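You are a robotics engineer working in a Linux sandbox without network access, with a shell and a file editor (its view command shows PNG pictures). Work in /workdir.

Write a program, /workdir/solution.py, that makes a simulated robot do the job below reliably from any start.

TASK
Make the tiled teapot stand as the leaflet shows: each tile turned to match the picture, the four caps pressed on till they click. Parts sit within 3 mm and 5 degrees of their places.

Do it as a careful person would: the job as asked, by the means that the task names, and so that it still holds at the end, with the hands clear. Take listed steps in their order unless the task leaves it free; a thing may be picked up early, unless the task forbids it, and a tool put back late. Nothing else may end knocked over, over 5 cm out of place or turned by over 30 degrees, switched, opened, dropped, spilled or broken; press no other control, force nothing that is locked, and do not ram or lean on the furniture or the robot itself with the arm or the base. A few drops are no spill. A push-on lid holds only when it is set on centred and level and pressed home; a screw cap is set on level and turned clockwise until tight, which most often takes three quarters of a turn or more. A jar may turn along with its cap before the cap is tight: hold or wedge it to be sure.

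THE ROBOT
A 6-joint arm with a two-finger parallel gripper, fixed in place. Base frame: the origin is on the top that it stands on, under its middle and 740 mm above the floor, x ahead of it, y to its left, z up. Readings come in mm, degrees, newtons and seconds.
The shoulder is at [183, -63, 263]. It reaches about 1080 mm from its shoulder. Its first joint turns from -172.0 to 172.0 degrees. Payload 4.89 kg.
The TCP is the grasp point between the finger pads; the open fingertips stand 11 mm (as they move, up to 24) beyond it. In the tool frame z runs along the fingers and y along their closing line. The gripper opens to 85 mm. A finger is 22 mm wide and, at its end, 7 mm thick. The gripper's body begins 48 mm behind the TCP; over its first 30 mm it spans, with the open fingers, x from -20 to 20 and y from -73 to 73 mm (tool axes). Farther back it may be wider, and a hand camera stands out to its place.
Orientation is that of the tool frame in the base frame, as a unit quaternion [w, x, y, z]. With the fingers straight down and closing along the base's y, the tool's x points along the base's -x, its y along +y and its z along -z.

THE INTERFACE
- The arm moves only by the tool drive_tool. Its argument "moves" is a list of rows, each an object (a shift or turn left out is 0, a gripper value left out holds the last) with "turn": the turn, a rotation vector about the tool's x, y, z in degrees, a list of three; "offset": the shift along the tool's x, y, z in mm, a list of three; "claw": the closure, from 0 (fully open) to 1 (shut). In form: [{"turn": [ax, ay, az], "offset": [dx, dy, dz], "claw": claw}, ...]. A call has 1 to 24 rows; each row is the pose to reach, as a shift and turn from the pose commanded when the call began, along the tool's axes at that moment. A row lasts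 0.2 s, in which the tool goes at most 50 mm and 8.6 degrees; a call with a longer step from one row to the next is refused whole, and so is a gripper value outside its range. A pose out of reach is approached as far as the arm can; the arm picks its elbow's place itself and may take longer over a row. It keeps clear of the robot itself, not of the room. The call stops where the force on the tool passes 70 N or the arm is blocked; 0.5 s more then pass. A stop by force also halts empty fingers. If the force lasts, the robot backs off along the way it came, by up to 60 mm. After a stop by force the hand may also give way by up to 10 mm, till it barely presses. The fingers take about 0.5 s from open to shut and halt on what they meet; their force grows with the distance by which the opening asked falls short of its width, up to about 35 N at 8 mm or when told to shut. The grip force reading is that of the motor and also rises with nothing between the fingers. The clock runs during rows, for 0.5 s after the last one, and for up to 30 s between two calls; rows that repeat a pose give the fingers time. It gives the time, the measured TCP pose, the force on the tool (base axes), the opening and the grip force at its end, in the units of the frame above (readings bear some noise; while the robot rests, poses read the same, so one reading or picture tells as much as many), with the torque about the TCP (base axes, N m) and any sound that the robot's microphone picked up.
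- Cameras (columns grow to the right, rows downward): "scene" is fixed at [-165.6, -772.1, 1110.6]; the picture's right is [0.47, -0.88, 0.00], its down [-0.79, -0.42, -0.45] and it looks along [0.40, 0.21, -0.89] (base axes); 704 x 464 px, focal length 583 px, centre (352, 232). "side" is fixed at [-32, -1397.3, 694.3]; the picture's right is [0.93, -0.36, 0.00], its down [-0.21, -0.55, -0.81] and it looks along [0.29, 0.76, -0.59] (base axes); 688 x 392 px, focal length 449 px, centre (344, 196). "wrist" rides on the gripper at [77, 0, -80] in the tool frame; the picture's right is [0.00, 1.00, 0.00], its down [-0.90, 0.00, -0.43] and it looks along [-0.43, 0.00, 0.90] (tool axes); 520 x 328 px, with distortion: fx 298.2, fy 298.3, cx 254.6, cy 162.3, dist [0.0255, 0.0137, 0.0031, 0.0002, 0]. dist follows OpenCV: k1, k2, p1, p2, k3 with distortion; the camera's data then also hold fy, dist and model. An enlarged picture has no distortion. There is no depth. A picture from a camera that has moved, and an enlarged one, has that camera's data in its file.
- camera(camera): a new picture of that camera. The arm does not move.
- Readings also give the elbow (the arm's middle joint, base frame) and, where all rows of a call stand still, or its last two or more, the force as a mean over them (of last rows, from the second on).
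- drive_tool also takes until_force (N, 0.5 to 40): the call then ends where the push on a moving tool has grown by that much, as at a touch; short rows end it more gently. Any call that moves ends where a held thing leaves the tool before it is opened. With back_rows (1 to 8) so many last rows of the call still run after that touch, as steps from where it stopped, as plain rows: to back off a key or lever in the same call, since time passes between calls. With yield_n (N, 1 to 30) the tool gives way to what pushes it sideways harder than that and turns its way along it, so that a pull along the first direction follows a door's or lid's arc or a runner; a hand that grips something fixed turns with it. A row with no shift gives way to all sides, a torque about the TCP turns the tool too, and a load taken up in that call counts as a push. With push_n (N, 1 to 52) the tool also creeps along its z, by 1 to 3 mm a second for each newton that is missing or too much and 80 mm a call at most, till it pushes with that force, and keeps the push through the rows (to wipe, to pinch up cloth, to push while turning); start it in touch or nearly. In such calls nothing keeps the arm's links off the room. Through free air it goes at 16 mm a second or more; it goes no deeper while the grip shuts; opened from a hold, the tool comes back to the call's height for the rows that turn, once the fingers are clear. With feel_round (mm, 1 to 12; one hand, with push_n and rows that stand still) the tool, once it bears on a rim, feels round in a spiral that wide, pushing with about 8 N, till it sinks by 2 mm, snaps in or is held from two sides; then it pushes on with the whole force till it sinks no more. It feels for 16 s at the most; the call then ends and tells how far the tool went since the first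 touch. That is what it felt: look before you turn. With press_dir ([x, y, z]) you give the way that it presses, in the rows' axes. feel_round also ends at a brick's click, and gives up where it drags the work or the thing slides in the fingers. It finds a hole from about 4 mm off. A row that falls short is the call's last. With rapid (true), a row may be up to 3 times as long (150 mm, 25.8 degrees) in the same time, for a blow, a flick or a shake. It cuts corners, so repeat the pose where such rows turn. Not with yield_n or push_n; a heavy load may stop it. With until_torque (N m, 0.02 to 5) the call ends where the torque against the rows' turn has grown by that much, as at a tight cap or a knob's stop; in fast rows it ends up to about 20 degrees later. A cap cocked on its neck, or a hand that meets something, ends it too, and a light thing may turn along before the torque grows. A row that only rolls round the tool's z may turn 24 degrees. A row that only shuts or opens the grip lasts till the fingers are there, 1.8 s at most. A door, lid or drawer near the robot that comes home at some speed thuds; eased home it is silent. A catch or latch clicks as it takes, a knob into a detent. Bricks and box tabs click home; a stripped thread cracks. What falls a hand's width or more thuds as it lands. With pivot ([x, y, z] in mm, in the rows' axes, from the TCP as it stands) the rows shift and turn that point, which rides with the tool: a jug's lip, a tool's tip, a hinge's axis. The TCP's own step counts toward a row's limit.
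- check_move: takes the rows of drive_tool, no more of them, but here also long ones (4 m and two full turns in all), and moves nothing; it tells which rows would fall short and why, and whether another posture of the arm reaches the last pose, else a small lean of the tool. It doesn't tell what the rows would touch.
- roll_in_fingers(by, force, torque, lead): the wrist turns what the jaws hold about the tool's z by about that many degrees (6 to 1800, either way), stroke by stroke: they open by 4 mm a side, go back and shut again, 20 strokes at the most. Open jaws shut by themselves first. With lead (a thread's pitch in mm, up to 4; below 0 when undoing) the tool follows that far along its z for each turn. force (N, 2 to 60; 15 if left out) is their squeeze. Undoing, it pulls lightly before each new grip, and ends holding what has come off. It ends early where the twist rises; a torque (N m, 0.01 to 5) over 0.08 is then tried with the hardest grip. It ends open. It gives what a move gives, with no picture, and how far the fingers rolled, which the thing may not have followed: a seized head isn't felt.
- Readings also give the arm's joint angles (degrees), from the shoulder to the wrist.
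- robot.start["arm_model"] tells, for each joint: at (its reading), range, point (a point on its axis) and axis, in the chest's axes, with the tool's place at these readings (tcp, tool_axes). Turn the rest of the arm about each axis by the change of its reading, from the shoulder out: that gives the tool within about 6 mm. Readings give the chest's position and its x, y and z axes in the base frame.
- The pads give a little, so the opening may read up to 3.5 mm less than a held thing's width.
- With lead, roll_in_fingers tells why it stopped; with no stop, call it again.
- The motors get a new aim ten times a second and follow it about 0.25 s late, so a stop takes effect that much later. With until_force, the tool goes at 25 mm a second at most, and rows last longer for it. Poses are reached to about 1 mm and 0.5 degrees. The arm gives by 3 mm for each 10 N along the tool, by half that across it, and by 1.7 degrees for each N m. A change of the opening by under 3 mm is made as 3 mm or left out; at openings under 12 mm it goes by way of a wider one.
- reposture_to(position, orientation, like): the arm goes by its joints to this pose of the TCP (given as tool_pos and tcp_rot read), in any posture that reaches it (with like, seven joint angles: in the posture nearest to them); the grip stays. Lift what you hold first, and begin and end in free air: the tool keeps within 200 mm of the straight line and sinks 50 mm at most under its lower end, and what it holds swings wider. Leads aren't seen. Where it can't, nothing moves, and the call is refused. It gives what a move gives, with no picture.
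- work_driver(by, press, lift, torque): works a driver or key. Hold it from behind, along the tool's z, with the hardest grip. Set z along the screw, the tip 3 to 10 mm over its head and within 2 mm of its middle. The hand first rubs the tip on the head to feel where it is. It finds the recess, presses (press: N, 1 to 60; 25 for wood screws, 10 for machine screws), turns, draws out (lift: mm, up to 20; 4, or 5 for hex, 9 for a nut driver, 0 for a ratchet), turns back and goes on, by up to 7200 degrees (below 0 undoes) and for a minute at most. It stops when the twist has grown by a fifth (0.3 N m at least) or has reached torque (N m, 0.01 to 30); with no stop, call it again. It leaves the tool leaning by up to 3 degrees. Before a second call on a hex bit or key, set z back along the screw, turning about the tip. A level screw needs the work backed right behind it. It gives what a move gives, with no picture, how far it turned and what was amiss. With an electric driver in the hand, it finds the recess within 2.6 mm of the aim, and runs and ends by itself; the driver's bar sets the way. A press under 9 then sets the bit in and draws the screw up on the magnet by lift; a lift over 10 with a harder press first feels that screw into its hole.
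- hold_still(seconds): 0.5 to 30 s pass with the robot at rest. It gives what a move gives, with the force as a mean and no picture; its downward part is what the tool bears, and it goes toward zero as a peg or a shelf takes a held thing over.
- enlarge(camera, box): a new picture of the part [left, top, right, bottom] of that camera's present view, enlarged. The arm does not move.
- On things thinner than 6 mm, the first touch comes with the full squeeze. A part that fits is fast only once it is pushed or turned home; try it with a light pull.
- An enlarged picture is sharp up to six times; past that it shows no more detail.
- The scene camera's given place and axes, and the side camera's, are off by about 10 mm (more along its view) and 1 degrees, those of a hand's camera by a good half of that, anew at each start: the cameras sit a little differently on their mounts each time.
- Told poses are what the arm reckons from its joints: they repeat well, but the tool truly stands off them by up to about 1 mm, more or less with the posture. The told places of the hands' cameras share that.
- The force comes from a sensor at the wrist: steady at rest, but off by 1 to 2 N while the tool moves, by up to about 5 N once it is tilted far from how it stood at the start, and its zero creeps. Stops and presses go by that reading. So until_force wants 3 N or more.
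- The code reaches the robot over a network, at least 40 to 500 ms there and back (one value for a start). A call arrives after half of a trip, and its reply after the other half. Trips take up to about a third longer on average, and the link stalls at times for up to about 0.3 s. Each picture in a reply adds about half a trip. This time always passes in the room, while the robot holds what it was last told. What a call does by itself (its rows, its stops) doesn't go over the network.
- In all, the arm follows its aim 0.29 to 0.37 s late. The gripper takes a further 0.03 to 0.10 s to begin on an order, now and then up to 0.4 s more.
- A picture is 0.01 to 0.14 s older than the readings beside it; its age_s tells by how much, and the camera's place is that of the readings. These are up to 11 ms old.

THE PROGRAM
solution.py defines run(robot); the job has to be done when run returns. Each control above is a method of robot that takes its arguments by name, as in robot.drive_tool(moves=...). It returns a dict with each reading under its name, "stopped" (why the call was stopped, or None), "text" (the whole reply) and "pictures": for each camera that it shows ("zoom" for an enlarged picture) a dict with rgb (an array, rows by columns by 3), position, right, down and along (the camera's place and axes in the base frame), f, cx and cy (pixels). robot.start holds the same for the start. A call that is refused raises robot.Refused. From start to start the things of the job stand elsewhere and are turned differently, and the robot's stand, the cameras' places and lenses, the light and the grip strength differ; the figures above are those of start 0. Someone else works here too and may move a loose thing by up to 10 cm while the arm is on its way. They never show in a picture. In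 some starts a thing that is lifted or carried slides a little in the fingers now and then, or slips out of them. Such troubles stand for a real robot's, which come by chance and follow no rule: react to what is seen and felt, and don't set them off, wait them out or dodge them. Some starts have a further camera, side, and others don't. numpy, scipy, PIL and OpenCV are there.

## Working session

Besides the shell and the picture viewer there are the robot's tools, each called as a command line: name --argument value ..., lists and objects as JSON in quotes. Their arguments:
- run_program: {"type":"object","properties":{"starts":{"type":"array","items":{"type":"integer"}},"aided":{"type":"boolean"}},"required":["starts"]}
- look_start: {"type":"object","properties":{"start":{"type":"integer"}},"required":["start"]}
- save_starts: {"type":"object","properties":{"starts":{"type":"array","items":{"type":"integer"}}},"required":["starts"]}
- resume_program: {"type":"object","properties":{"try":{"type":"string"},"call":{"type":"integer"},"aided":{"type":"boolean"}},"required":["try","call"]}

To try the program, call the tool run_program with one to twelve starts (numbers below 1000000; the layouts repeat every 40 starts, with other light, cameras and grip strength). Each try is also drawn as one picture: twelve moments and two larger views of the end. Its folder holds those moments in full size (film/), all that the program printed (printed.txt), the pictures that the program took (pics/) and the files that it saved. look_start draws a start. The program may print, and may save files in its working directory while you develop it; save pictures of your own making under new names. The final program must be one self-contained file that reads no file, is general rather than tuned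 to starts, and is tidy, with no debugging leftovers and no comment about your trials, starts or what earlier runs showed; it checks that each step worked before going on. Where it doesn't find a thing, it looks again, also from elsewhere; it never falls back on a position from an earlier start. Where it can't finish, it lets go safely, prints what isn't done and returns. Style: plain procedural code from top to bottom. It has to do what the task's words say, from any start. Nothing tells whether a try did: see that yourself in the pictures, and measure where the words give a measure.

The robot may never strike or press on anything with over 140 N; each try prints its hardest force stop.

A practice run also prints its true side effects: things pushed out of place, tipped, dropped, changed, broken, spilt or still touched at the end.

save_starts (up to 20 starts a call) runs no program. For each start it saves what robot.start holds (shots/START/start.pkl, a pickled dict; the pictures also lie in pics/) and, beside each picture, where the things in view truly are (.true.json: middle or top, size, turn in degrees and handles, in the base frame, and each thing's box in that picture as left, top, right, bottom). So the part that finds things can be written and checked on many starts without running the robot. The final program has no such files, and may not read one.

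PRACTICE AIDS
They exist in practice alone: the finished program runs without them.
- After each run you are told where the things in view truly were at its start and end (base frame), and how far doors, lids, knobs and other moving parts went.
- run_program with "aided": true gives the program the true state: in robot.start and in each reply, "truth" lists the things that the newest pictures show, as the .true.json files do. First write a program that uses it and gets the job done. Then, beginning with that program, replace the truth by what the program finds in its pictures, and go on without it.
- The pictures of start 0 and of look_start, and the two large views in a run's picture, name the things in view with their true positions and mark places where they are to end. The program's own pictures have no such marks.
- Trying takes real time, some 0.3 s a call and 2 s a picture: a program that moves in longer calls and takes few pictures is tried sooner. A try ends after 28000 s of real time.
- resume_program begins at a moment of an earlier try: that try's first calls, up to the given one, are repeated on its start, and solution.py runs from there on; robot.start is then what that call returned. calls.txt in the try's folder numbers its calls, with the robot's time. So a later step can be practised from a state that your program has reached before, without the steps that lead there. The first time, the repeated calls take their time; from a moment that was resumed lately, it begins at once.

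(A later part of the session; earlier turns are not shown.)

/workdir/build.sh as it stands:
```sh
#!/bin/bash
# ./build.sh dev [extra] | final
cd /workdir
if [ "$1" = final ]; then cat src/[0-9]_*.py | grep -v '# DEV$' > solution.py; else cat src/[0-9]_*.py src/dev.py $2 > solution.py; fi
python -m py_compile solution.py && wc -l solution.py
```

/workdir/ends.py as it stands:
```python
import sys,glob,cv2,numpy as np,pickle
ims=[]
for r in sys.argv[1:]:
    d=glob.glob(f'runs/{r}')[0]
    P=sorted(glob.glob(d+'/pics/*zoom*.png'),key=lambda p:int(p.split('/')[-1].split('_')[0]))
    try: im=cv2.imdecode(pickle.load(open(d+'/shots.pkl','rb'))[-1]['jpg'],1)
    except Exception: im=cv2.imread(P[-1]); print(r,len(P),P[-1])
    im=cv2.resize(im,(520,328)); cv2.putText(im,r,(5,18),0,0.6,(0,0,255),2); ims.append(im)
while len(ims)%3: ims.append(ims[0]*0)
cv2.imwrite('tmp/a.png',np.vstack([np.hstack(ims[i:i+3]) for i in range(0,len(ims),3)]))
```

run_program --starts '[269,262,270,274]'

```text
start 269: the program ran to its end; ended at 2523 s after 1753 calls; force stops 0; side effects: none; picture: runs/059_start269/film.png
truly, at the start (base frame, mm): slate base middle [332.0, 70.0, 18.0], turned -38.0 degrees; flower tile middle [197.0, 236.0, 16.0], turned -102.0 degrees; border tile middle [0.0, 317.0, 16.0], turned 41.0 degrees; corner tile middle [190.0, 378.0, 16.0], turned -49.0 degrees; border tile middle [64.0, 406.0, 16.0], turned -46.0 degrees; corner tile middle [60.0, 254.0, 16.0], turned 45.0 degrees; border tile middle [241.0, 331.0, 16.0], turned 124.0 degrees; corner tile middle [106.0, 319.0, 16.0], turned -71.0 degrees; border tile middle [133.0, 495.0, 16.0], turned 102.0 degrees; corner tile middle [147.0, 175.0, 16.0], turned 121.0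 degrees; frame rail middle [495.0, -127.0, 16.0], turned -45.0 degrees; frame rail middle [578.0, -145.0, 16.0], turned -49.0 degrees; frame rail middle [572.0, -50.0, 16.0], turned -45.0 degrees; frame rail middle [609.0, -13.0, 16.0], turned -45.0 degrees; corner cap middle [281.0, -169.0, 6.0], turned 171.0 degrees; corner cap middle [504.0, -322.0, 6.0], turned 124.0 degrees
truly, at the end (base frame, mm): 
A step failed: something lies where the border tile has to go.
A step failed: something lies where the border tile has to go.
A step failed: the arm did not get there: stopped in row 7: the held thing left the tool; the commanded pose is now the measured one.
A step failed: something lies where the corner tile has to go.
A step failed: something lies where the corner tile has to go.
A step failed: the fingers met something on their way round the corner tile.
A step failed: something lies where the corner tile has to go.
A step failed: something lies where the corner tile has to go.
A step failed: the arm did not get there: stopped in row 4: the held thing left the tool; the commanded pose is now the measured one.
A step failed: something lies where the rail has to go.
A step failed: something lies where the rail has to go.
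The stand is finished.

start 262: the program ran to its end; ended at 2548 s after 1876 calls; force stops 0; side effects: none; picture: runs/059_start262/film.png
truly, at the start (base frame, mm): slate base middle [335.0, 79.0, 18.0], turned -36.0 degrees; flower tile middle [189.0, 282.0, 16.0], turned -121.0 degrees; border tile middle [-4.0, 315.0, 16.0], turned 43.0 degrees; corner tile middle [222.0, 378.0, 16.0], turned 131.0 degrees; border tile middle [44.0, 369.0, 16.0], turned -165.0 degrees; corner tile middle [56.0, 255.0, 16.0], turned 47.0 degrees; border tile middle [271.0, 316.0, 16.0], turned 56.0 degrees; corner tile middle [90.0, 316.0, 16.0], turned 135.0 degrees; border tile middle [76.0, 470.0, 14.0], turned -111.0 degrees; corner tile middle [133.0, 190.0, 16.0], turned 136.0 degrees; frame rail middle [517.0, -125.0, 16.0], turned -41.0 degrees; frame rail middle [551.0, -86.0, 16.0], turned -41.0 degrees; frame rail middle [588.0, -43.0, 16.0], turned -41.0 degrees; frame rail middle [623.0, -4.0, 16.0], turned -41.0 degrees; corner cap middle [349.0, -122.0, 6.0], turned -167.0 degrees; corner cap middle [437.0, -241.0, 6.0], turned 55.0 degrees
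truly, at the end (base frame, mm): slate base middle [335.0, 79.0, 18.0], turned -36.0 degrees; flower tile middle [335.0, 79.0, 21.0], turned -125.0 degrees; border tile middle [375.0, 51.0, 21.0], turned 54.0 degrees; corner tile middle [403.0, 90.0, 21.0], turned 144.0 degrees; border tile middle [296.0, 107.0, 21.0], turned -125.0 degrees; corner tile middle [346.0, 13.0, 21.0], turned 54.0 degrees; border tile middle [363.0, 118.0, 21.0], turned 145.0 degrees; corner tile middle [268.0, 69.0, 21.0], turned -36.0 degrees; border tile middle [307.0, 41.0, 21.0], turned -36.0 degrees; corner tile middle [324.0, 146.0, 21.0], turned -125.0 degrees; frame rail middle [402.0, 31.0, 21.0], turned -126.0 degrees; frame rail middle [268.0, 127.0, 21.0], turned -126.0 degrees; frame rail middle [287.0, 12.0, 21.0], turned -36.0 degrees; frame rail middle [383.0, 146.0, 21.0], turned 144.0 degrees; corner cap middle [221.0, 60.0, 35.0], turned -143.0 degrees; corner cap middle [450.0, 98.0, 35.0], turned -103.0 degrees
A step failed: the arm did not get there: out of reach.
A step failed: the arm did not get there: out of reach.
A step failed: the arm was in its own way.
A step failed: the fingers met something on their way round the border tile.
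A step failed: something lies where the border tile has to go.
A step failed: the arm stopped on its way: stopped in row 7: the held thing left the tool; the commanded pose is now the measured one.
A step failed: the fingers met something on their way round the border tile.
A step failed: something lies where the corner tile has to go.
A step failed: something lies where the corner tile has to go.
A step failed: the fingers met something on their way round the corner tile.
A step failed: something lies where the corner tile has to go.
A step failed: something lies where the corner tile has to go.
A step failed: something lies where the rail has to go.
A step failed: something lies where the rail has to go.
The stand is finished.

start 270: the program ran to its end; ended at 2257 s after 1625 calls; force stops 0; side effects: none; picture: runs/059_start270/film.png
truly, at the start (base frame, mm): slate base middle [340.0, -570.0, 18.0], turned -93.0 degrees; flower tile middle [329.0, -366.0, 16.0], turned -16.0 degrees; border tile middle [224.0, -154.0, 16.0], turned -3.0 degrees; corner tile middle [434.0, -220.0, 16.0], turned -50.0 degrees; border tile middle [314.0, -156.0, 16.0], turned -87.0 degrees; corner tile middle [222.0, -240.0, 16.0], turned 1.0 degrees; border tile middle [400.0, -330.0, 16.0], turned 176.0 degrees; corner tile middle [307.0, -280.0, 16.0], turned 108.0 degrees; border tile middle [389.0, -125.0, 16.0], turned 168.0 degrees; corner tile middle [220.0, -326.0, 16.0], turned -179.0 degrees; frame rail middle [264.0, -870.0, 16.0], turned -89.0 degrees; frame rail middle [316.0, -869.0, 16.0], turned -89.0 degrees; frame rail middle [373.0, -867.0, 16.0], turned -89.0 degrees; frame rail middle [425.0, -866.0, 16.0], turned -89.0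 degrees; corner cap middle [87.0, -712.0, 6.0], turned 19.0 degrees; corner cap middle [225.0, -923.0, 15.0], turned -76.0 degrees
truly, at the end (base frame, mm): 
A step failed: something lies where the border tile has to go.
A step failed: something lies where the border tile has to go.
A step failed: something lies where the corner tile has to go.
A step failed: something lies where the corner tile has to go.
A step failed: the fingers met something on their way round the corner tile.
A step failed: something lies where the corner tile has to go.
A step failed: something lies where the corner tile has to go.
A step failed: something lies where the rail has to go.
A step failed: something lies where the rail has to go.
A step failed: the arm did not get there: stopped in row 11: the held thing left the tool; the commanded pose is now the measured one.
A step failed: the arm did not get there: stopped in row 6: the held thing left the tool; the commanded pose is now the measured one.
The stand is finished.

start 274: the program ran to its end; ended at 3225 s after 2167 calls; force stops 0; side effects: none; picture: runs/059_start274/film.png
truly, at the start (base frame, mm): slate base middle [390.0, 35.0, 18.0], turned -72.0 degrees; flower tile middle [271.0, 190.0, 16.0], turned -147.0 degrees; border tile middle [58.0, 260.0, 16.0], turned 41.0 degrees; corner tile middle [291.0, 352.0, 15.0], turned -149.0 degrees; border tile middle [100.0, 342.0, 16.0], turned -171.0 degrees; corner tile middle [118.0, 197.0, 16.0], turned 45.0 degrees; border tile middle [307.0, 259.0, 16.0], turned -140.0 degrees; corner tile middle [204.0, 221.0, 16.0], turned 34.0 degrees; border tile middle [168.0, 422.0, 16.0], turned -112.0 degrees; corner tile middle [177.0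, 135.0, 16.0], turned -135.0 degrees; frame rail middle [582.0, -154.0, 16.0], turned -77.0 degrees; frame rail middle [745.0, -189.0, 16.0], turned 42.0 degrees; frame rail middle [657.0, -108.0, 16.0], turned -49.0 degrees; frame rail middle [696.0, -74.0, 16.0], turned -49.0 degrees; corner cap middle [468.0, -187.0, 15.0], turned 35.0 degrees; corner cap middle [628.0, -339.0, 6.0], turned -4.0 degrees
truly, at the end (base frame, mm): slate base middle [389.0, 35.0, 18.0], turned -71.0 degrees; flower tile middle [389.0, 35.0, 21.0], turned -161.0 degrees; border tile middle [344.0, 20.0, 21.0], turned -71.0 degrees; corner tile middle [419.0, 96.0, 21.0], turned -161.0 degrees; border tile middle [404.0, -10.0, 21.0], turned 19.0 degrees; corner tile middle [359.0, -26.0, 21.0], turned 19.0 degrees; border tile middle [373.0, 81.0, 21.0], turned -162.0 degrees; corner tile middle [328.0, 66.0, 21.0], turned -72.0 degrees; border tile middle [435.0, 50.0, 21.0], turned 108.0 degrees; corner tile middle [450.0, 4.0, 21.0], turned 109.0 degrees; frame rail middle [416.0, -43.0, 21.0], turned 18.0 degrees; frame rail middle [363.0, 113.0, 21.0], turned 19.0 degrees; frame rail middle [468.0, 61.0, 21.0], turned -71.0 degrees; frame rail middle [312.0, 9.0, 21.0], turned -71.0 degrees; corner cap middle [286.0, 87.0, 35.0], turned -105.0 degrees; corner cap middle [338.0, -69.0, 35.0], turned 77.0 degrees
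A step failed: something lies where the border tile has to go.
A step failed: something lies where the border tile has to go.
A step failed: the arm did not get there: stopped in row 8: the held thing left the tool; the commanded pose is now the measured one.
A step failed: the arm stopped on its way: stopped in row 1: the held thing left the tool; the commanded pose is now the measured one.
A step failed: something lies where the corner tile has to go.
A step failed: something lies where the corner tile has to go.
A step failed: something lies where the corner tile has to go.
A step failed: the fingers met something on their way round the corner tile.
A step failed: something lies where the corner tile has to go.
A step failed: something lies where the corner tile has to go.
A step failed: something lies where the rail has to go.
A step failed: the arm did not get there: stopped in row 6: the held thing left the tool; the commanded pose is now the measured one.
A step failed: the arm stopped on its way: stopped in row 7: the held thing left the tool; the commanded pose is now the measured one.
The stand is finished.
```

```bash
cd /workdir; cp -r src tmp/src_059; python ends.py 059_start269 059_start270 059_start262 059_start274; for r in runs/059_start*; do echo == $r; grep -E "LITTER|EXP littered" $r/log.txt | cut -c1-120; done
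```

```text
== runs/059_start262
[ 453| 76] EXP littered 3
[ 507| 88] LITTER border tile [23.2  49.95 34.39  0.    0.   25.28]
[ 925|160] EXP littered 7
[1043|180] LITTER corner tile [ 58.24  38.93  29.51 -16.29   4.63  29.52]
[1218|207] LITTER corner tile [ 57.82  39.16  29.26 -15.38   3.97  29.45]
[1596|266] EXP littered 11
[1763|295] LITTER rail [-43.74  10.41  34.46 177.48  30.01   0.  ]
[2001|336] EXP littered 13
== runs/059_start269
[ 409| 68] EXP littered 3
[ 524| 92] LITTER border tile [21.03 49.47 33.56  0.    0.   24.55]
[ 935|156] EXP littered 7
[1035|176] LITTER corner tile [ 58.34  38.93  28.39 -15.6    4.4   30.05]
[1210|203] LITTER corner tile [ 57.97  39.35  29.15 -16.21   4.34  30.16]
[1667|277] EXP littered 11
[1811|304] LITTER rail [-45.68  10.58  34.27 177.33  30.89   0.  ]
[2032|340] EXP littered 13
== runs/059_start270
[ 301| 56] EXP littered 3
[ 457| 82] LITTER border tile [22.53 49.2  34.63  0.    0.   24.89]
[ 715|129] EXP littered 7
[ 852|149] LITTER corner tile [ 56.96  39.19  30.35 -16.4    4.01  26.79]
[1000|175] LITTER corner tile [ 57.06  39.93  28.87 -15.62   3.85  26.84]
[1391|241] EXP littered 11
[1517|266] LITTER rail [-43.99  10.21  34.28 176.92  33.14   0.  ]
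[1760|306] EXP littered 13
== runs/059_start274
[ 488| 76] EXP littered 3
[ 583| 96] LITTER border tile [22.01 50.36 34.69  0.    0.   24.98]
[1054|177] EXP littered 7
[1282|214] LITTER corner tile [ 57.25  38.68  29.53 -16.29   4.42  30.03]
[1442|241] LITTER corner tile [ 57.82  38.87  29.78 -16.4    4.5   29.81]
[1973|322] EXP littered 11
[2129|349] LITTER rail [-45.39   9.3   34.56 177.23  31.43   0.  ]
[2418|389] EXP littered 13
```

View /workdir/tmp/a.png

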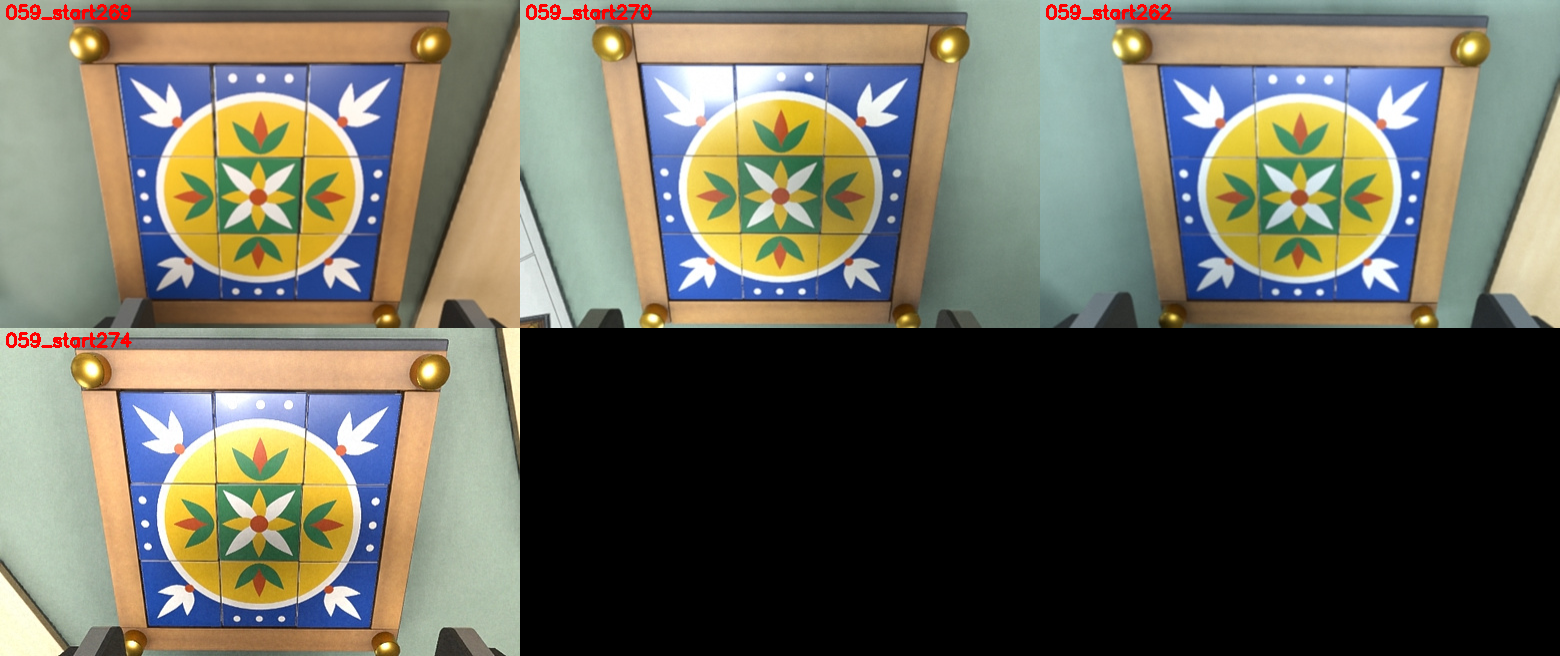

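```bash
cd /workdir; ./build.sh dev; du -sh runs | tail -1; df -h /workdir | tail -1
```

```text
2017 solution.py
12G	runs
/dev/vda        252G   14G   68G  17% /
```

run_program --starts '[332,333,334,335,336,337,338,339,340,341,343,344]'

```text
start 332: the program ran to its end; ended at 1421 s after 1075 calls; force stops 0; side effects: none; picture: runs/060_start332/film.png
truly, at the start (base frame, mm): slate base middle [316.0, -491.0, 18.0], turned -102.0 degrees; flower tile middle [310.0, -296.0, 16.0], turned -87.0 degrees; border tile middle [220.0, -124.0, 16.0], turned -2.0 degrees; corner tile middle [423.0, -203.0, 16.0], turned 129.0 degrees; border tile middle [310.0, -124.0, 16.0], turned -86.0 degrees; corner tile middle [225.0, -198.0, 16.0], turned 90.0 degrees; border tile middle [400.0, -296.0, 16.0], turned 177.0 degrees; corner tile middle [310.0, -210.0, 16.0], turned 88.0 degrees; border tile middle [405.0, -90.0, 16.0], turned -167.0 degrees; corner tile middle [220.0, -296.0, 16.0], turned -178.0 degrees; frame rail middle [263.0, -771.0, 16.0], turned -90.0 degrees; frame rail middle [315.0, -772.0, 16.0], turned -90.0 degrees; frame rail middle [372.0, -772.0, 16.0], turned -90.0 degrees; frame rail middle [424.0, -772.0, 16.0], turned -90.0 degrees; corner cap middle [46.0, -665.0, 6.0], turned -89.0 degrees; corner cap middle [175.0, -825.0, 15.0], turned -146.0 degrees
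truly, at the end (base frame, mm): slate base middle [316.0, -491.0, 18.0], turned -102.0 degrees; flower tile middle [316.0, -491.0, 21.0], turned -102.0 degrees; border tile middle [326.0, -444.0, 21.0], turned 168.0 degrees; corner tile middle [258.0, -528.0, 21.0], turned -12.0 degrees; border tile middle [363.0, -501.0, 21.0], turned 78.0 degrees; corner tile middle [373.0, -454.0, 21.0], turned 168.0 degrees; border tile middle [305.0, -538.0, 21.0], turned -12.0 degrees; corner tile middle [279.0, -433.0, 21.0], turned -102.0 degrees; border tile middle [269.0, -481.0, 21.0], turned -102.0 degrees; corner tile middle [352.0, -549.0, 21.0], turned 78.0 degrees; frame rail middle [298.0, -572.0, 21.0], turned -12.0 degrees; frame rail middle [333.0, -411.0, 21.0], turned 168.0 degrees; frame rail middle [396.0, -509.0, 21.0], turned -102.0 degrees; frame rail middle [236.0, -474.0, 21.0], turned -102.0 degrees; corner cap middle [253.0, -393.0, 35.0], turned 34.0 degrees; corner cap middle [413.0, -428.0, 35.0], turned 172.0 degrees
A step failed: the arm stopped on its way: stopped in row 15: the held thing left the tool; the commanded pose is now the measured one.
A step failed: the arm did not get there: stopped in row 7: the held thing left the tool; the commanded pose is now the measured one.
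A step failed: the arm did not get there: stopped in row 4: the held thing left the tool; the commanded pose is now the measured one.
The stand is finished.

start 333: the program ran to its end; ended at 1263 s after 881 calls; force stops 0; side effects: none; picture: runs/060_start333/film.png
truly, at the start (base frame, mm): slate base middle [285.0, -522.0, 18.0], turned -95.0 degrees; flower tile middle [316.0, -327.0, 16.0], turned 78.0 degrees; border tile middle [220.0, -174.0, 16.0], turned -2.0 degrees; corner tile middle [377.0, -175.0, 16.0], turned 92.0 degrees; border tile middle [303.0, -226.0, 16.0], turned -1.0 degrees; corner tile middle [220.0, -260.0, 16.0], turned 2.0 degrees; border tile middle [454.0, -388.0, 14.0], turned -81.0 degrees; corner tile middle [408.0, -274.0, 16.0], turned -178.0 degrees; border tile middle [456.0, -169.0, 14.0], turned 37.0 degrees; corner tile middle [220.0, -346.0, 16.0], turned -178.0 degrees; frame rail middle [260.0, -840.0, 16.0], turned -90.0 degrees; frame rail middle [312.0, -840.0, 16.0], turned -90.0 degrees; frame rail middle [369.0, -840.0, 16.0], turned -90.0 degrees; frame rail middle [421.0, -840.0, 16.0], turned -90.0 degrees; corner cap middle [91.0, -740.0, 6.0], turned -134.0 degrees; corner cap middle [216.0, -959.0, 15.0], turned -64.0 degrees
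truly, at the end (base frame, mm): slate base middle [285.0, -522.0, 18.0], turned -95.0 degrees; flower tile middle [286.0, -521.0, 21.0], turned 85.0 degrees; border tile middle [282.0, -570.0, 21.0], turned -5.0 degrees; corner tile middle [242.0, -470.0, 21.0], turned -95.0 degrees; border tile middle [290.0, -473.0, 21.0], turned 175.0 degrees; corner tile middle [338.0, -477.0, 21.0], turned 175.0 degrees; border tile middle [238.0, -518.0, 21.0], turned -95.0 degrees; corner tile middle [329.0, -573.0, 21.0], turned 85.0 degrees; border tile middle [334.0, -525.0, 21.0], turned 85.0 degrees; corner tile middle [234.0, -566.0, 21.0], turned -5.0 degrees; frame rail middle [292.0, -440.0, 21.0], turned 175.0 degrees; frame rail middle [279.0, -604.0, 21.0], turned 175.0 degrees; frame rail middle [203.0, -516.0, 21.0], turned 85.0 degrees; frame rail middle [367.0, -529.0, 21.0], turned -94.0 degrees; corner cap middle [210.0, -434.0, 35.0], turned 146.0 degrees; corner cap middle [360.0, -611.0, 35.0], turned -97.0 degrees
A step failed: the fingers missed the border tile.
The stand is finished.

start 334: the program ran to its end; ended at 1594 s after 928 calls; force stops 0; side effects: none; picture: runs/060_start334/film.png
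truly, at the start (base frame, mm): slate base middle [322.0, -557.0, 18.0], turned -62.0 degrees; flower tile middle [349.0, -325.0, 16.0], turned -83.0 degrees; border tile middle [220.0, -174.0, 16.0], turned -2.0 degrees; corner tile middle [400.0, -260.0, 16.0], turned -92.0 degrees; border tile middle [305.0, -148.0, 16.0], turned -57.0 degrees; corner tile middle [220.0, -260.0, 16.0], turned 2.0 degrees; border tile middle [425.0, -333.0, 16.0], turned -61.0 degrees; corner tile middle [310.0, -260.0, 16.0], turned 88.0 degrees; border tile middle [460.0, -158.0, 13.0], turned 13.0 degrees; corner tile middle [220.0, -346.0, 16.0], turned -178.0 degrees; frame rail middle [260.0, -840.0, 16.0], turned -90.0 degrees; frame rail middle [312.0, -840.0, 16.0], turned -90.0 degrees; frame rail middle [369.0, -840.0, 16.0], turned -90.0 degrees; frame rail middle [421.0, -840.0, 16.0], turned -90.0 degrees; corner cap middle [239.0, -723.0, 15.0], turned 167.0 degrees; corner cap middle [150.0, -849.0, 6.0], turned -154.0 degrees
truly, at the end (base frame, mm): slate base middle [322.0, -557.0, 18.0], turned -62.0 degrees; flower tile middle [322.0, -557.0, 21.0], turned -62.0 degrees; border tile middle [299.0, -514.0, 21.0], turned -152.0 degrees; corner tile middle [387.0, -577.0, 21.0], turned 118.0 degrees; border tile middle [365.0, -534.0, 21.0], turned 118.0 degrees; corner tile middle [302.0, -622.0, 21.0], turned 28.0 degrees; border tile middle [345.0, -600.0, 21.0], turned 28.0 degrees; corner tile middle [341.0, -492.0, 21.0], turned -152.0 degrees; border tile middle [279.0, -580.0, 21.0], turned -62.0 degrees; corner tile middle [257.0, -537.0, 21.0], turned -62.0 degrees; frame rail middle [360.0, -629.0, 21.0], turned -152.0 degrees; frame rail middle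 [284.0, -484.0, 21.0], turned -152.0 degrees; frame rail middle [395.0, -518.0, 21.0], turned 118.0 degrees; frame rail middle [250.0, -595.0, 21.0], turned -62.0 degrees; corner cap middle [433.0, -590.0, 35.0], turned 77.0 degrees; corner cap middle [211.0, -523.0, 35.0], turned 8.0 degrees
A step failed: the corner tile is no longer where it was seen.
The stand is finished.

start 335: the program ran to its end; ended at 1623 s after 1080 calls; force stops 0; side effects: none; picture: runs/060_start335/film.png
truly, at the start (base frame, mm): slate base middle [531.0, -271.0, 18.0], turned -57.0 degrees; flower tile middle [379.0, 103.0, 16.0], turned 45.0 degrees; border tile middle [208.0, -38.0, 16.0], turned 43.0 degrees; corner tile middle [431.0, 55.0, 16.0], turned -50.0 degrees; border tile middle [427.0, -140.0, 13.0], turned -67.0 degrees; corner tile middle [269.0, -99.0, 16.0], turned 47.0 degrees; border tile middle [503.0, -61.0, 14.0], turned -162.0 degrees; corner tile middle [332.0, -35.0, 16.0], turned 133.0 degrees; border tile middle [304.0, 135.0, 13.0], turned -141.0 degrees; corner tile middle [328.0, -227.0, 15.0], turned -142.0 degrees; frame rail middle [813.0, -564.0, 16.0], turned 138.0 degrees; frame rail middle [744.0, -444.0, 16.0], turned -45.0 degrees; frame rail middle [784.0, -403.0, 16.0], turned -45.0 degrees; frame rail middle [821.0, -367.0, 16.0], turned -45.0 degrees; corner cap middle [576.0, -448.0, 15.0], turned -7.0 degrees; corner cap middle [672.0, -603.0, 6.0], turned 35.0 degrees
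truly, at the end (base frame, mm): 
A step failed: the fingers missed the corner tile.
The stand is finished.

start 336: the program ran to its end; ended at 1390 s after 918 calls; force stops 0; side effects: none; picture: runs/060_start336/film.png
truly, at the start (base frame, mm): slate base middle [330.0, -537.0, 18.0], turned -86.0 degrees; flower tile middle [346.0, -330.0, 16.0], turned -75.0 degrees; border tile middle [220.0, -174.0, 16.0], turned -2.0 degrees; corner tile middle [375.0, -242.0, 16.0], turned -95.0 degrees; border tile middle [309.0, -135.0, 16.0], turned 87.0 degrees; corner tile middle [220.0, -260.0, 16.0], turned 2.0 degrees; border tile middle [420.0, -384.0, 16.0], turned -157.0 degrees; corner tile middle [310.0, -260.0, 16.0], turned 88.0 degrees; border tile middle [433.0, -178.0, 16.0], turned 94.0 degrees; corner tile middle [220.0, -346.0, 16.0], turned -178.0 degrees; frame rail middle [263.0, -837.0, 16.0], turned -91.0 degrees; frame rail middle [315.0, -838.0, 16.0], turned -91.0 degrees; frame rail middle [372.0, -839.0, 16.0], turned -91.0 degrees; frame rail middle [424.0, -840.0, 16.0], turned -91.0 degrees; corner cap middle [124.0, -767.0, 6.0], turned -161.0 degrees; corner cap middle [228.0, -837.0, 15.0], turned -68.0 degrees
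truly, at the end (base frame, mm): slate base middle [330.0, -537.0, 18.0], turned -85.0 degrees; flower tile middle [331.0, -537.0, 21.0], turned -86.0 degrees; border tile middle [327.0, -489.0, 21.0], turned -175.0 degrees; corner tile middle [383.0, -581.0, 21.0], turned 95.0 degrees; border tile middle [283.0, -541.0, 21.0], turned -86.0 degrees; corner tile middle [375.0, -485.0, 21.0], turned -175.0 degrees; border tile middle [379.0, -533.0, 21.0], turned 95.0 degrees; corner tile middle [287.0, -589.0, 21.0], turned 5.0 degrees; border tile middle [335.0, -585.0, 21.0], turned 5.0 degrees; corner tile middle [279.0, -493.0, 21.0], turned -85.0 degrees; frame rail middle [324.0, -455.0, 21.0], turned -175.0 degrees; frame rail middle [337.0, -619.0, 21.0], turned 5.0 degrees; frame rail middle [412.0, -530.0, 21.0], turned -85.0 degrees; frame rail middle [248.0, -543.0, 21.0], turned -85.0 degrees; corner cap middle [242.0, -461.0, 35.0], turned 54.0 degrees; corner cap middle [255.0, -625.0, 35.0], turned -139.0 degrees
A step failed: the arm cannot bring the border tile to its place like this.
The stand is finished.

start 337: the program ran to its end; ended at 1658 s after 986 calls; force stops 0; side effects: none; picture: runs/060_start337/film.png
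truly, at the start (base frame, mm): slate base middle [329.0, 74.0, 18.0], turned -50.0 degrees; flower tile middle [181.0, 257.0, 16.0], turned -42.0 degrees; border tile middle [-4.0, 315.0, 16.0], turned 43.0 degrees; corner tile middle [184.0, 382.0, 16.0], turned -47.0 degrees; border tile middle [24.0, 402.0, 16.0], turned -132.0 degrees; corner tile middle [56.0, 255.0, 16.0], turned 47.0 degrees; border tile middle [246.0, 297.0, 16.0], turned 41.0 degrees; corner tile middle [64.0, 347.0, 16.0], turned -142.0 degrees; border tile middle [98.0, 489.0, 14.0], turned 146.0 degrees; corner tile middle [120.0, 218.0, 16.0], turned -167.0 degrees; frame rail middle [505.0, -121.0, 16.0], turned -44.0 degrees; frame rail middle [541.0, -84.0, 16.0], turned -44.0 degrees; frame rail middle [580.0, -42.0, 16.0], turned -44.0 degrees; frame rail middle [616.0, -5.0, 16.0], turned -44.0 degrees; corner cap middle [373.0, -84.0, 15.0], turned -42.0 degrees; corner cap middle [522.0, -253.0, 15.0], turned -159.0 degrees
truly, at the end (base frame, mm): 
The stand is finished.

start 338: the program ran to its end; ended at 1330 s after 877 calls; force stops 0; side effects: none; picture: runs/060_start338/film.png
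truly, at the start (base frame, mm): slate base middle [344.0, -550.0, 18.0], turned -92.0 degrees; flower tile middle [347.0, -372.0, 16.0], turned 15.0 degrees; border tile middle [222.0, -188.0, 16.0], turned 0.0 degrees; corner tile middle [457.0, -256.0, 15.0], turned 179.0 degrees; border tile middle [308.0, -136.0, 14.0], turned -102.0 degrees; corner tile middle [224.0, -274.0, 16.0], turned 4.0 degrees; border tile middle [438.0, -342.0, 16.0], turned -56.0 degrees; corner tile middle [361.0, -293.0, 16.0], turned -3.0 degrees; border tile middle [382.0, -145.0, 16.0], turned 88.0 degrees; corner tile middle [226.0, -360.0, 16.0], turned -176.0 degrees; frame rail middle [286.0, -850.0, 16.0], turned -91.0 degrees; frame rail middle [334.0, -869.0, 16.0], turned -93.0 degrees; frame rail middle [395.0, -851.0, 16.0], turned -91.0 degrees; frame rail middle [447.0, -852.0, 16.0], turned -91.0 degrees; corner cap middle [253.0, -765.0, 15.0], turned 90.0 degrees; corner cap middle [117.0, -807.0, 6.0], turned 179.0 degrees
truly, at the end (base frame, mm): slate base middle [345.0, -550.0, 18.0], turned -92.0 degrees; flower tile middle [344.0, -549.0, 21.0], turned -2.0 degrees; border tile middle [343.0, -598.0, 21.0], turned -2.0 degrees; corner tile middle [391.0, -600.0, 21.0], turned 88.0 degrees; border tile middle [296.0, -548.0, 21.0], turned -92.0 degrees; corner tile middle [395.0, -503.0, 21.0], turned 178.0 degrees; border tile middle [392.0, -551.0, 21.0], turned 88.0 degrees; corner tile middle [295.0, -597.0, 21.0], turned -2.0 degrees; border tile middle [346.0, -501.0, 21.0], turned 178.0 degrees; corner tile middle [298.0, -500.0, 21.0], turned -92.0 degrees; frame rail middle [347.0, -468.0, 21.0], turned 178.0 degrees; frame rail middle [342.0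, -632.0, 21.0], turned 178.0 degrees; frame rail middle [427.0, -553.0, 21.0], turned -92.0 degrees; frame rail middle [262.0, -548.0, 21.0], turned -92.0 degrees; corner cap middle [424.0, -635.0, 35.0], turned -2.0 degrees; corner cap middle [429.0, -471.0, 35.0], turned 177.0 degrees
The stand is finished.

start 339: the program ran to its end; ended at 1239 s after 857 calls; force stops 0; side effects: none; picture: runs/060_start339/film.png
truly, at the start (base frame, mm): slate base middle [343.0, -571.0, 18.0], turned -103.0 degrees; flower tile middle [310.0, -346.0, 16.0], turned -87.0 degrees; border tile middle [220.0, -174.0, 16.0], turned -2.0 degrees; corner tile middle [456.0, -248.0, 14.0], turned -99.0 degrees; border tile middle [313.0, -161.0, 16.0], turned 96.0 degrees; corner tile middle [220.0, -260.0, 16.0], turned 2.0 degrees; border tile middle [403.0, -362.0, 16.0], turned -80.0 degrees; corner tile middle [349.0, -267.0, 16.0], turned 148.0 degrees; border tile middle [417.0, -138.0, 16.0], turned -102.0 degrees; corner tile middle [220.0, -346.0, 16.0], turned -178.0 degrees; frame rail middle [277.0, -878.0, 16.0], turned -89.0 degrees; frame rail middle [312.0, -840.0, 16.0], turned -90.0 degrees; frame rail middle [369.0, -840.0, 16.0], turned -90.0 degrees; frame rail middle [421.0, -840.0, 16.0], turned -90.0 degrees; corner cap middle [115.0, -778.0, 6.0], turned -98.0 degrees; corner cap middle [178.0, -966.0, 15.0], turned -89.0 degrees
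truly, at the end (base frame, mm): 
A step failed: the flower tile is no longer where it was seen.
The stand is finished.

start 340: the program ran to its end; ended at 2205 s after 1260 calls; force stops 0; side effects: none; picture: runs/060_start340/film.png
truly, at the start (base frame, mm): slate base middle [383.0, 41.0, 18.0], turned -45.0 degrees; flower tile middle [235.0, 183.0, 16.0], turned -113.0 degrees; border tile middle [44.0, 385.0, 7.0], turned 118.0 degrees; corner tile middle [254.0, 311.0, 16.0], turned -47.0 degrees; border tile middle [127.0, 354.0, 16.0], turned 115.0 degrees; corner tile middle [127.0, 184.0, 16.0], turned 47.0 degrees; border tile middle [351.0, 215.0, 14.0], turned -93.0 degrees; corner tile middle [175.0, 284.0, 16.0], turned 117.0 degrees; border tile middle [200.0, 397.0, 16.0], turned -175.0 degrees; corner tile middle [188.0, 123.0, 16.0], turned -133.0 degrees; frame rail middle [570.0, -186.0, 16.0], turned -40.0 degrees; frame rail middle [603.0, -146.0, 16.0], turned -40.0 degrees; frame rail middle [640.0, -103.0, 16.0], turned -40.0 degrees; frame rail middle [673.0, -63.0, 16.0], turned -40.0 degrees; corner cap middle [392.0, -217.0, 6.0], turned -118.0 degrees; corner cap middle [468.0, -256.0, 6.0], turned 150.0 degrees
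truly, at the end (base frame, mm): 
The stand is finished.

start 341: the program ran to its end; ended at 2196 s after 1329 calls; force stops 0; side effects: none; picture: runs/060_start341/film.png
truly, at the start (base frame, mm): slate base middle [413.0, 70.0, 18.0], turned -24.0 degrees; flower tile middle [270.0, 229.0, 16.0], turned -146.0 degrees; border tile middle [68.0, 254.0, 16.0], turned 41.0 degrees; corner tile middle [258.0, 314.0, 16.0], turned -49.0 degrees; border tile middle [139.0, 338.0, 16.0], turned -93.0 degrees; corner tile middle [127.0, 191.0, 16.0], turned 45.0 degrees; border tile middle [345.0, 278.0, 16.0], turned 34.0 degrees; corner tile middle [193.0, 252.0, 16.0], turned 131.0 degrees; border tile middle [245.0, 399.0, 16.0], turned 55.0 degrees; corner tile middle [204.0, 126.0, 16.0], turned -153.0 degrees; frame rail middle [576.0, -196.0, 16.0], turned -48.0 degrees; frame rail middle [614.0, -161.0, 16.0], turned -48.0 degrees; frame rail middle [657.0, -123.0, 16.0], turned -48.0 degrees; frame rail middle [696.0, -89.0, 16.0], turned -48.0 degrees; corner cap middle [422.0, -236.0, 6.0], turned 165.0 degrees; corner cap middle [654.0, -335.0, 6.0], turned 133.0 degrees
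truly, at the end (base frame, mm): slate base middle [413.0, 70.0, 18.0], turned -24.0 degrees; flower tile middle [413.0, 70.0, 21.0], turned 155.0 degrees; border tile middle [392.0, 26.0, 21.0], turned -25.0 degrees; corner tile middle [437.0, 6.0, 21.0], turned 66.0 degrees; border tile middle [433.0, 114.0, 21.0], turned 156.0 degrees; corner tile middle [476.0, 94.0, 21.0], turned 156.0 degrees; border tile middle [367.0, 90.0, 21.0], turned -114.0 degrees; corner tile middle [348.0, 46.0, 21.0], turned -24.0 degrees; border tile middle [457.0, 50.0, 21.0], turned 66.0 degrees; corner tile middle [388.0, 133.0, 21.0], turned -114.0 degrees; frame rail middle [487.0, 36.0, 21.0], turned -114.0 degrees; frame rail middle [337.0, 104.0, 21.0], turned 66.0 degrees; frame rail middle [378.0, -4.0, 21.0], turned -24.0 degrees; frame rail middle [447.0, 145.0, 21.0], turned 156.0 degrees; corner cap middle [372.0, 179.0, 35.0], turned -174.0 degrees; corner cap middle [521.0, 111.0, 35.0], turned -73.0 degrees
The stand is finished.

start 343: the program ran to its end; ended at 1244 s after 927 calls; force stops 0; side effects: none; picture: runs/060_start343/film.png
truly, at the start (base frame, mm): slate base middle [340.0, -550.0, 18.0], turned -88.0 degrees; flower tile middle [304.0, -371.0, 16.0], turned 18.0 degrees; border tile middle [220.0, -174.0, 16.0], turned -2.0 degrees; corner tile middle [400.0, -260.0, 16.0], turned -92.0 degrees; border tile middle [310.0, -135.0, 16.0], turned 28.0 degrees; corner tile middle [220.0, -260.0, 16.0], turned 2.0 degrees; border tile middle [400.0, -346.0, 16.0], turned 177.0 degrees; corner tile middle [296.0, -235.0, 16.0], turned -84.0 degrees; border tile middle [437.0, -159.0, 16.0], turned -144.0 degrees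; corner tile middle [224.0, -371.0, 16.0], turned 7.0 degrees; frame rail middle [266.0, -826.0, 16.0], turned -93.0 degrees; frame rail middle [318.0, -829.0, 16.0], turned -93.0 degrees; frame rail middle [375.0, -832.0, 16.0], turned -93.0 degrees; frame rail middle [427.0, -835.0, 16.0], turned -93.0 degrees; corner cap middle [100.0, -770.0, 6.0], turned -62.0 degrees; corner cap middle [121.0, -887.0, 6.0], turned 9.0 degrees
truly, at the end (base frame, mm): slate base middle [340.0, -550.0, 18.0], turned -88.0 degrees; flower tile middle [340.0, -550.0, 21.0], turned 2.0 degrees; border tile middle [388.0, -548.0, 21.0], turned 92.0 degrees; corner tile middle [385.0, -500.0, 21.0], turned -178.0 degrees; border tile middle [337.0, -502.0, 21.0], turned -178.0 degrees; corner tile middle [289.0, -503.0, 21.0], turned -88.0 degrees; border tile middle [292.0, -552.0, 21.0], turned -88.0 degrees; corner tile middle [390.0, -597.0, 21.0], turned 92.0 degrees; border tile middle [342.0, -599.0, 21.0], turned 2.0 degrees; corner tile middle [294.0, -600.0, 21.0], turned 2.0 degrees; frame rail middle [337.0, -468.0, 21.0], turned -178.0 degrees; frame rail middle [343.0, -632.0, 21.0], turned -178.0 degrees; frame rail middle [258.0, -553.0, 21.0], turned -88.0 degrees; frame rail middle [422.0, -546.0, 21.0], turned -88.0 degrees; corner cap middle [418.0, -465.0, 35.0], turned -59.0 degrees; corner cap middle [254.0, -471.0, 35.0], turned -79.0 degrees
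A step failed: the arm did not get there: stopped in row 10: the held thing left the tool; the commanded pose is now the measured one.
A step failed: the arm did not get there: stopped in row 8: the held thing left the tool; the commanded pose is now the measured one.
The stand is finished.

start 344: the program ran to its end; ended at 1330 s after 866 calls; force stops 0; side effects: none; picture: runs/060_start344/film.png
truly, at the start (base frame, mm): slate base middle [315.0, -530.0, 18.0], turned -87.0 degrees; flower tile middle [328.0, -360.0, 16.0], turned -20.0 degrees; border tile middle [220.0, -174.0, 16.0], turned -2.0 degrees; corner tile middle [389.0, -221.0, 16.0], turned 73.0 degrees; border tile middle [310.0, -174.0, 16.0], turned -86.0 degrees; corner tile middle [220.0, -260.0, 16.0], turned 2.0 degrees; border tile middle [416.0, -307.0, 16.0], turned 67.0 degrees; corner tile middle [310.0, -260.0, 16.0], turned 88.0 degrees; border tile middle [429.0, -141.0, 16.0], turned -171.0 degrees; corner tile middle [220.0, -346.0, 16.0], turned -178.0 degrees; frame rail middle [262.0, -837.0, 16.0], turned -89.0 degrees; frame rail middle [314.0, -837.0, 16.0], turned -89.0 degrees; frame rail middle [371.0, -836.0, 16.0], turned -89.0 degrees; frame rail middle [423.0, -836.0, 16.0], turned -89.0 degrees; corner cap middle [248.0, -985.0, 6.0], turned -1.0 degrees; corner cap middle [176.0, -916.0, 15.0], turned -31.0 degrees
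truly, at the end (base frame, mm): slate base middle [315.0, -530.0, 18.0], turned -87.0 degrees; flower tile middle [315.0, -531.0, 21.0], turned 2.0 degrees; border tile middle [317.0, -580.0, 21.0], turned 2.0 degrees; corner tile middle [269.0, -582.0, 21.0], turned 3.0 degrees; border tile middle [267.0, -533.0, 21.0], turned -87.0 degrees; corner tile middle [365.0, -577.0, 21.0], turned 92.0 degrees; border tile middle [363.0, -529.0, 21.0], turned 93.0 degrees; corner tile middle [264.0, -485.0, 21.0], turned -87.0 degrees; border tile middle [312.0, -483.0, 21.0], turned -177.0 degrees; corner tile middle [360.0, -481.0, 21.0], turned -177.0 degrees; frame rail middle [311.0, -449.0, 21.0], turned -177.0 degrees; frame rail middle [318.0, -613.0, 21.0], turned -177.0 degrees; frame rail middle [397.0, -527.0, 21.0], turned -87.0 degrees; frame rail middle [233.0, -534.0, 21.0], turned 93.0 degrees; corner cap middle [236.0, -616.0, 35.0], turned 47.0 degrees; corner cap middle [229.0, -452.0, 35.0], turned -164.0 degrees
The stand is finished.
```

```bash
cd /workdir; python ends.py 060_start332 060_start333 060_start334 060_start335 060_start336 060_start337 060_start338 060_start339 060_start340 060_start341 060_start343 060_start344; for r in 333 335; do t=$(grep "fingers missed" runs/060_start$r/log.txt | awk -F'[][|]' '{print $2+0}'); ./lg 060_start$r $((t-25)) $((t+25)) 170; echo; done
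```

```text
[ 324| 60] lined up 2 [ 0.17 0.74 -0.07 0.53]
[ 327| 60] lowered [ 0.24 -0.14 0.22 0.2 -0.1 0.27] F [-1. 0.6 0.3] [-0.12, -0.22, 0.02]
[ 331| 61] placed border tile [0.54 1.2 0.02] [-0.01 -0.1 0.22] q 1.0
[ 331| 61] ===== border tile [ -0. -48.] call 237
[ 334| 62] examine border tile [ 220.45 -174.62 20. ] 0.93 [(0.94, 2), (0.65, 32), (0.61, 64)]
[ 338| 64] -> [ 220.12 -174.94 16.05] yaw -92.0 tilt 0.0 q 1.0 
[ 338| 64] plan cost 290.03 yaw 178.0 lean 20.0 stance [ 0. 20. 0.] False room 21.58
[ 344| 65] pregrasp [-0.45 0.38 -0.32 -0.09 -0.26 -0.01] 0.99
[ 348| 65] gripped 33.3 of 47.44 force [-0.1 1.2 -0.4] [-0.16 0.07 -0.15 0.03 0.04 -0.13]
[ 349| 65] TROUBLE the fingers missed the border tile
[ 349| 65] ===== border tile [ -0. -48.] call 252
[ 351| 66] examine border tile [ 220.12 -174.94 16.05] 2.0 [(0.93, 57), (0.64, 73), (0.62, 136), (0.61, 92)]
[ 354| 68] -> [ 273.86 -163.7 15.38] yaw -92.28 tilt 0.0 q 1.0 
[ 354| 68] plan cost 285.9 yaw -92.28 lean 10.0 stance [ 0. -10. 0.] False room 42.29
[ 360| 69] pregrasp [ 0.26 -0.1 -0.12 0.07 0.01 0.05] 1.0
[ 364| 69] gripped 48.0 of 47.44 force [-0.6 0.7 -0.8] [-0.55 -0.08 -0.56 -0.12 0.02 0.01]
[ 374| 71] free spot [ 71.25 -629.08 0. ] 0.13 0.12 0.15

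[ 734|116] pushed 21.31 [ 0.8 -0.5 -0.4] [83.41 48.62 42.6 ]
[ 737|117] placed corner tile [-0. -0.02 0. ] [ 0.1 0.09 -0.04] q 1.0
[ 737|117] ===== corner tile [-48. 48.] call 500
[ 740|118] examine corner tile [267.78 -96.95 20. ] 0.95 [(0.93, 2), (0.72, 146)]
[ 743|120] -> [268.67 -98.65 15.81] yaw -133.06 tilt 0.0 q 1.0 
[ 743|120] plan cost 289.75 yaw -43.06 lean 20.0 stance [ 0. -20. 0.] False room 70.28
[ 749|121] pregrasp [ 0.3 0.06 -0.2 -0.11 -0.1 0.03] 1.0
[ 754|121] gripped 34.0 of 47.44 force [ 1.2 -0.9 0.2] [ 0.54 -0.58 -0.01 0.15 -0.26 -0.18]
[ 755|121] TROUBLE the fingers missed the corner tile
[ 755|121] ===== corner tile [-48. 48.] call 515
[ 759|122] examine corner tile [268.67 -98.65 15.81] 2.0 [(0.93, 60), (0.77, 144), (0.61, 174), (0.6, 100)]
[ 762|124] -> [248. -44.26 15.81] yaw -131.2 tilt 0.0 q 1.0 
[ 762|124] plan cost 300.95 yaw 138.8 lean 30.0 stance [ 0. 30. 0.] False room 57.69
[ 770|125] pregrasp [ 0.06 -0.21 -0.24 -0.15 0.06 0.05] 1.0
[ 774|125] gripped 48.1 of 47.44 force [ 0.9 -1.4 2.4] [-0.27 0.16 -0.57 0.3 -0.01 -0.16]
```

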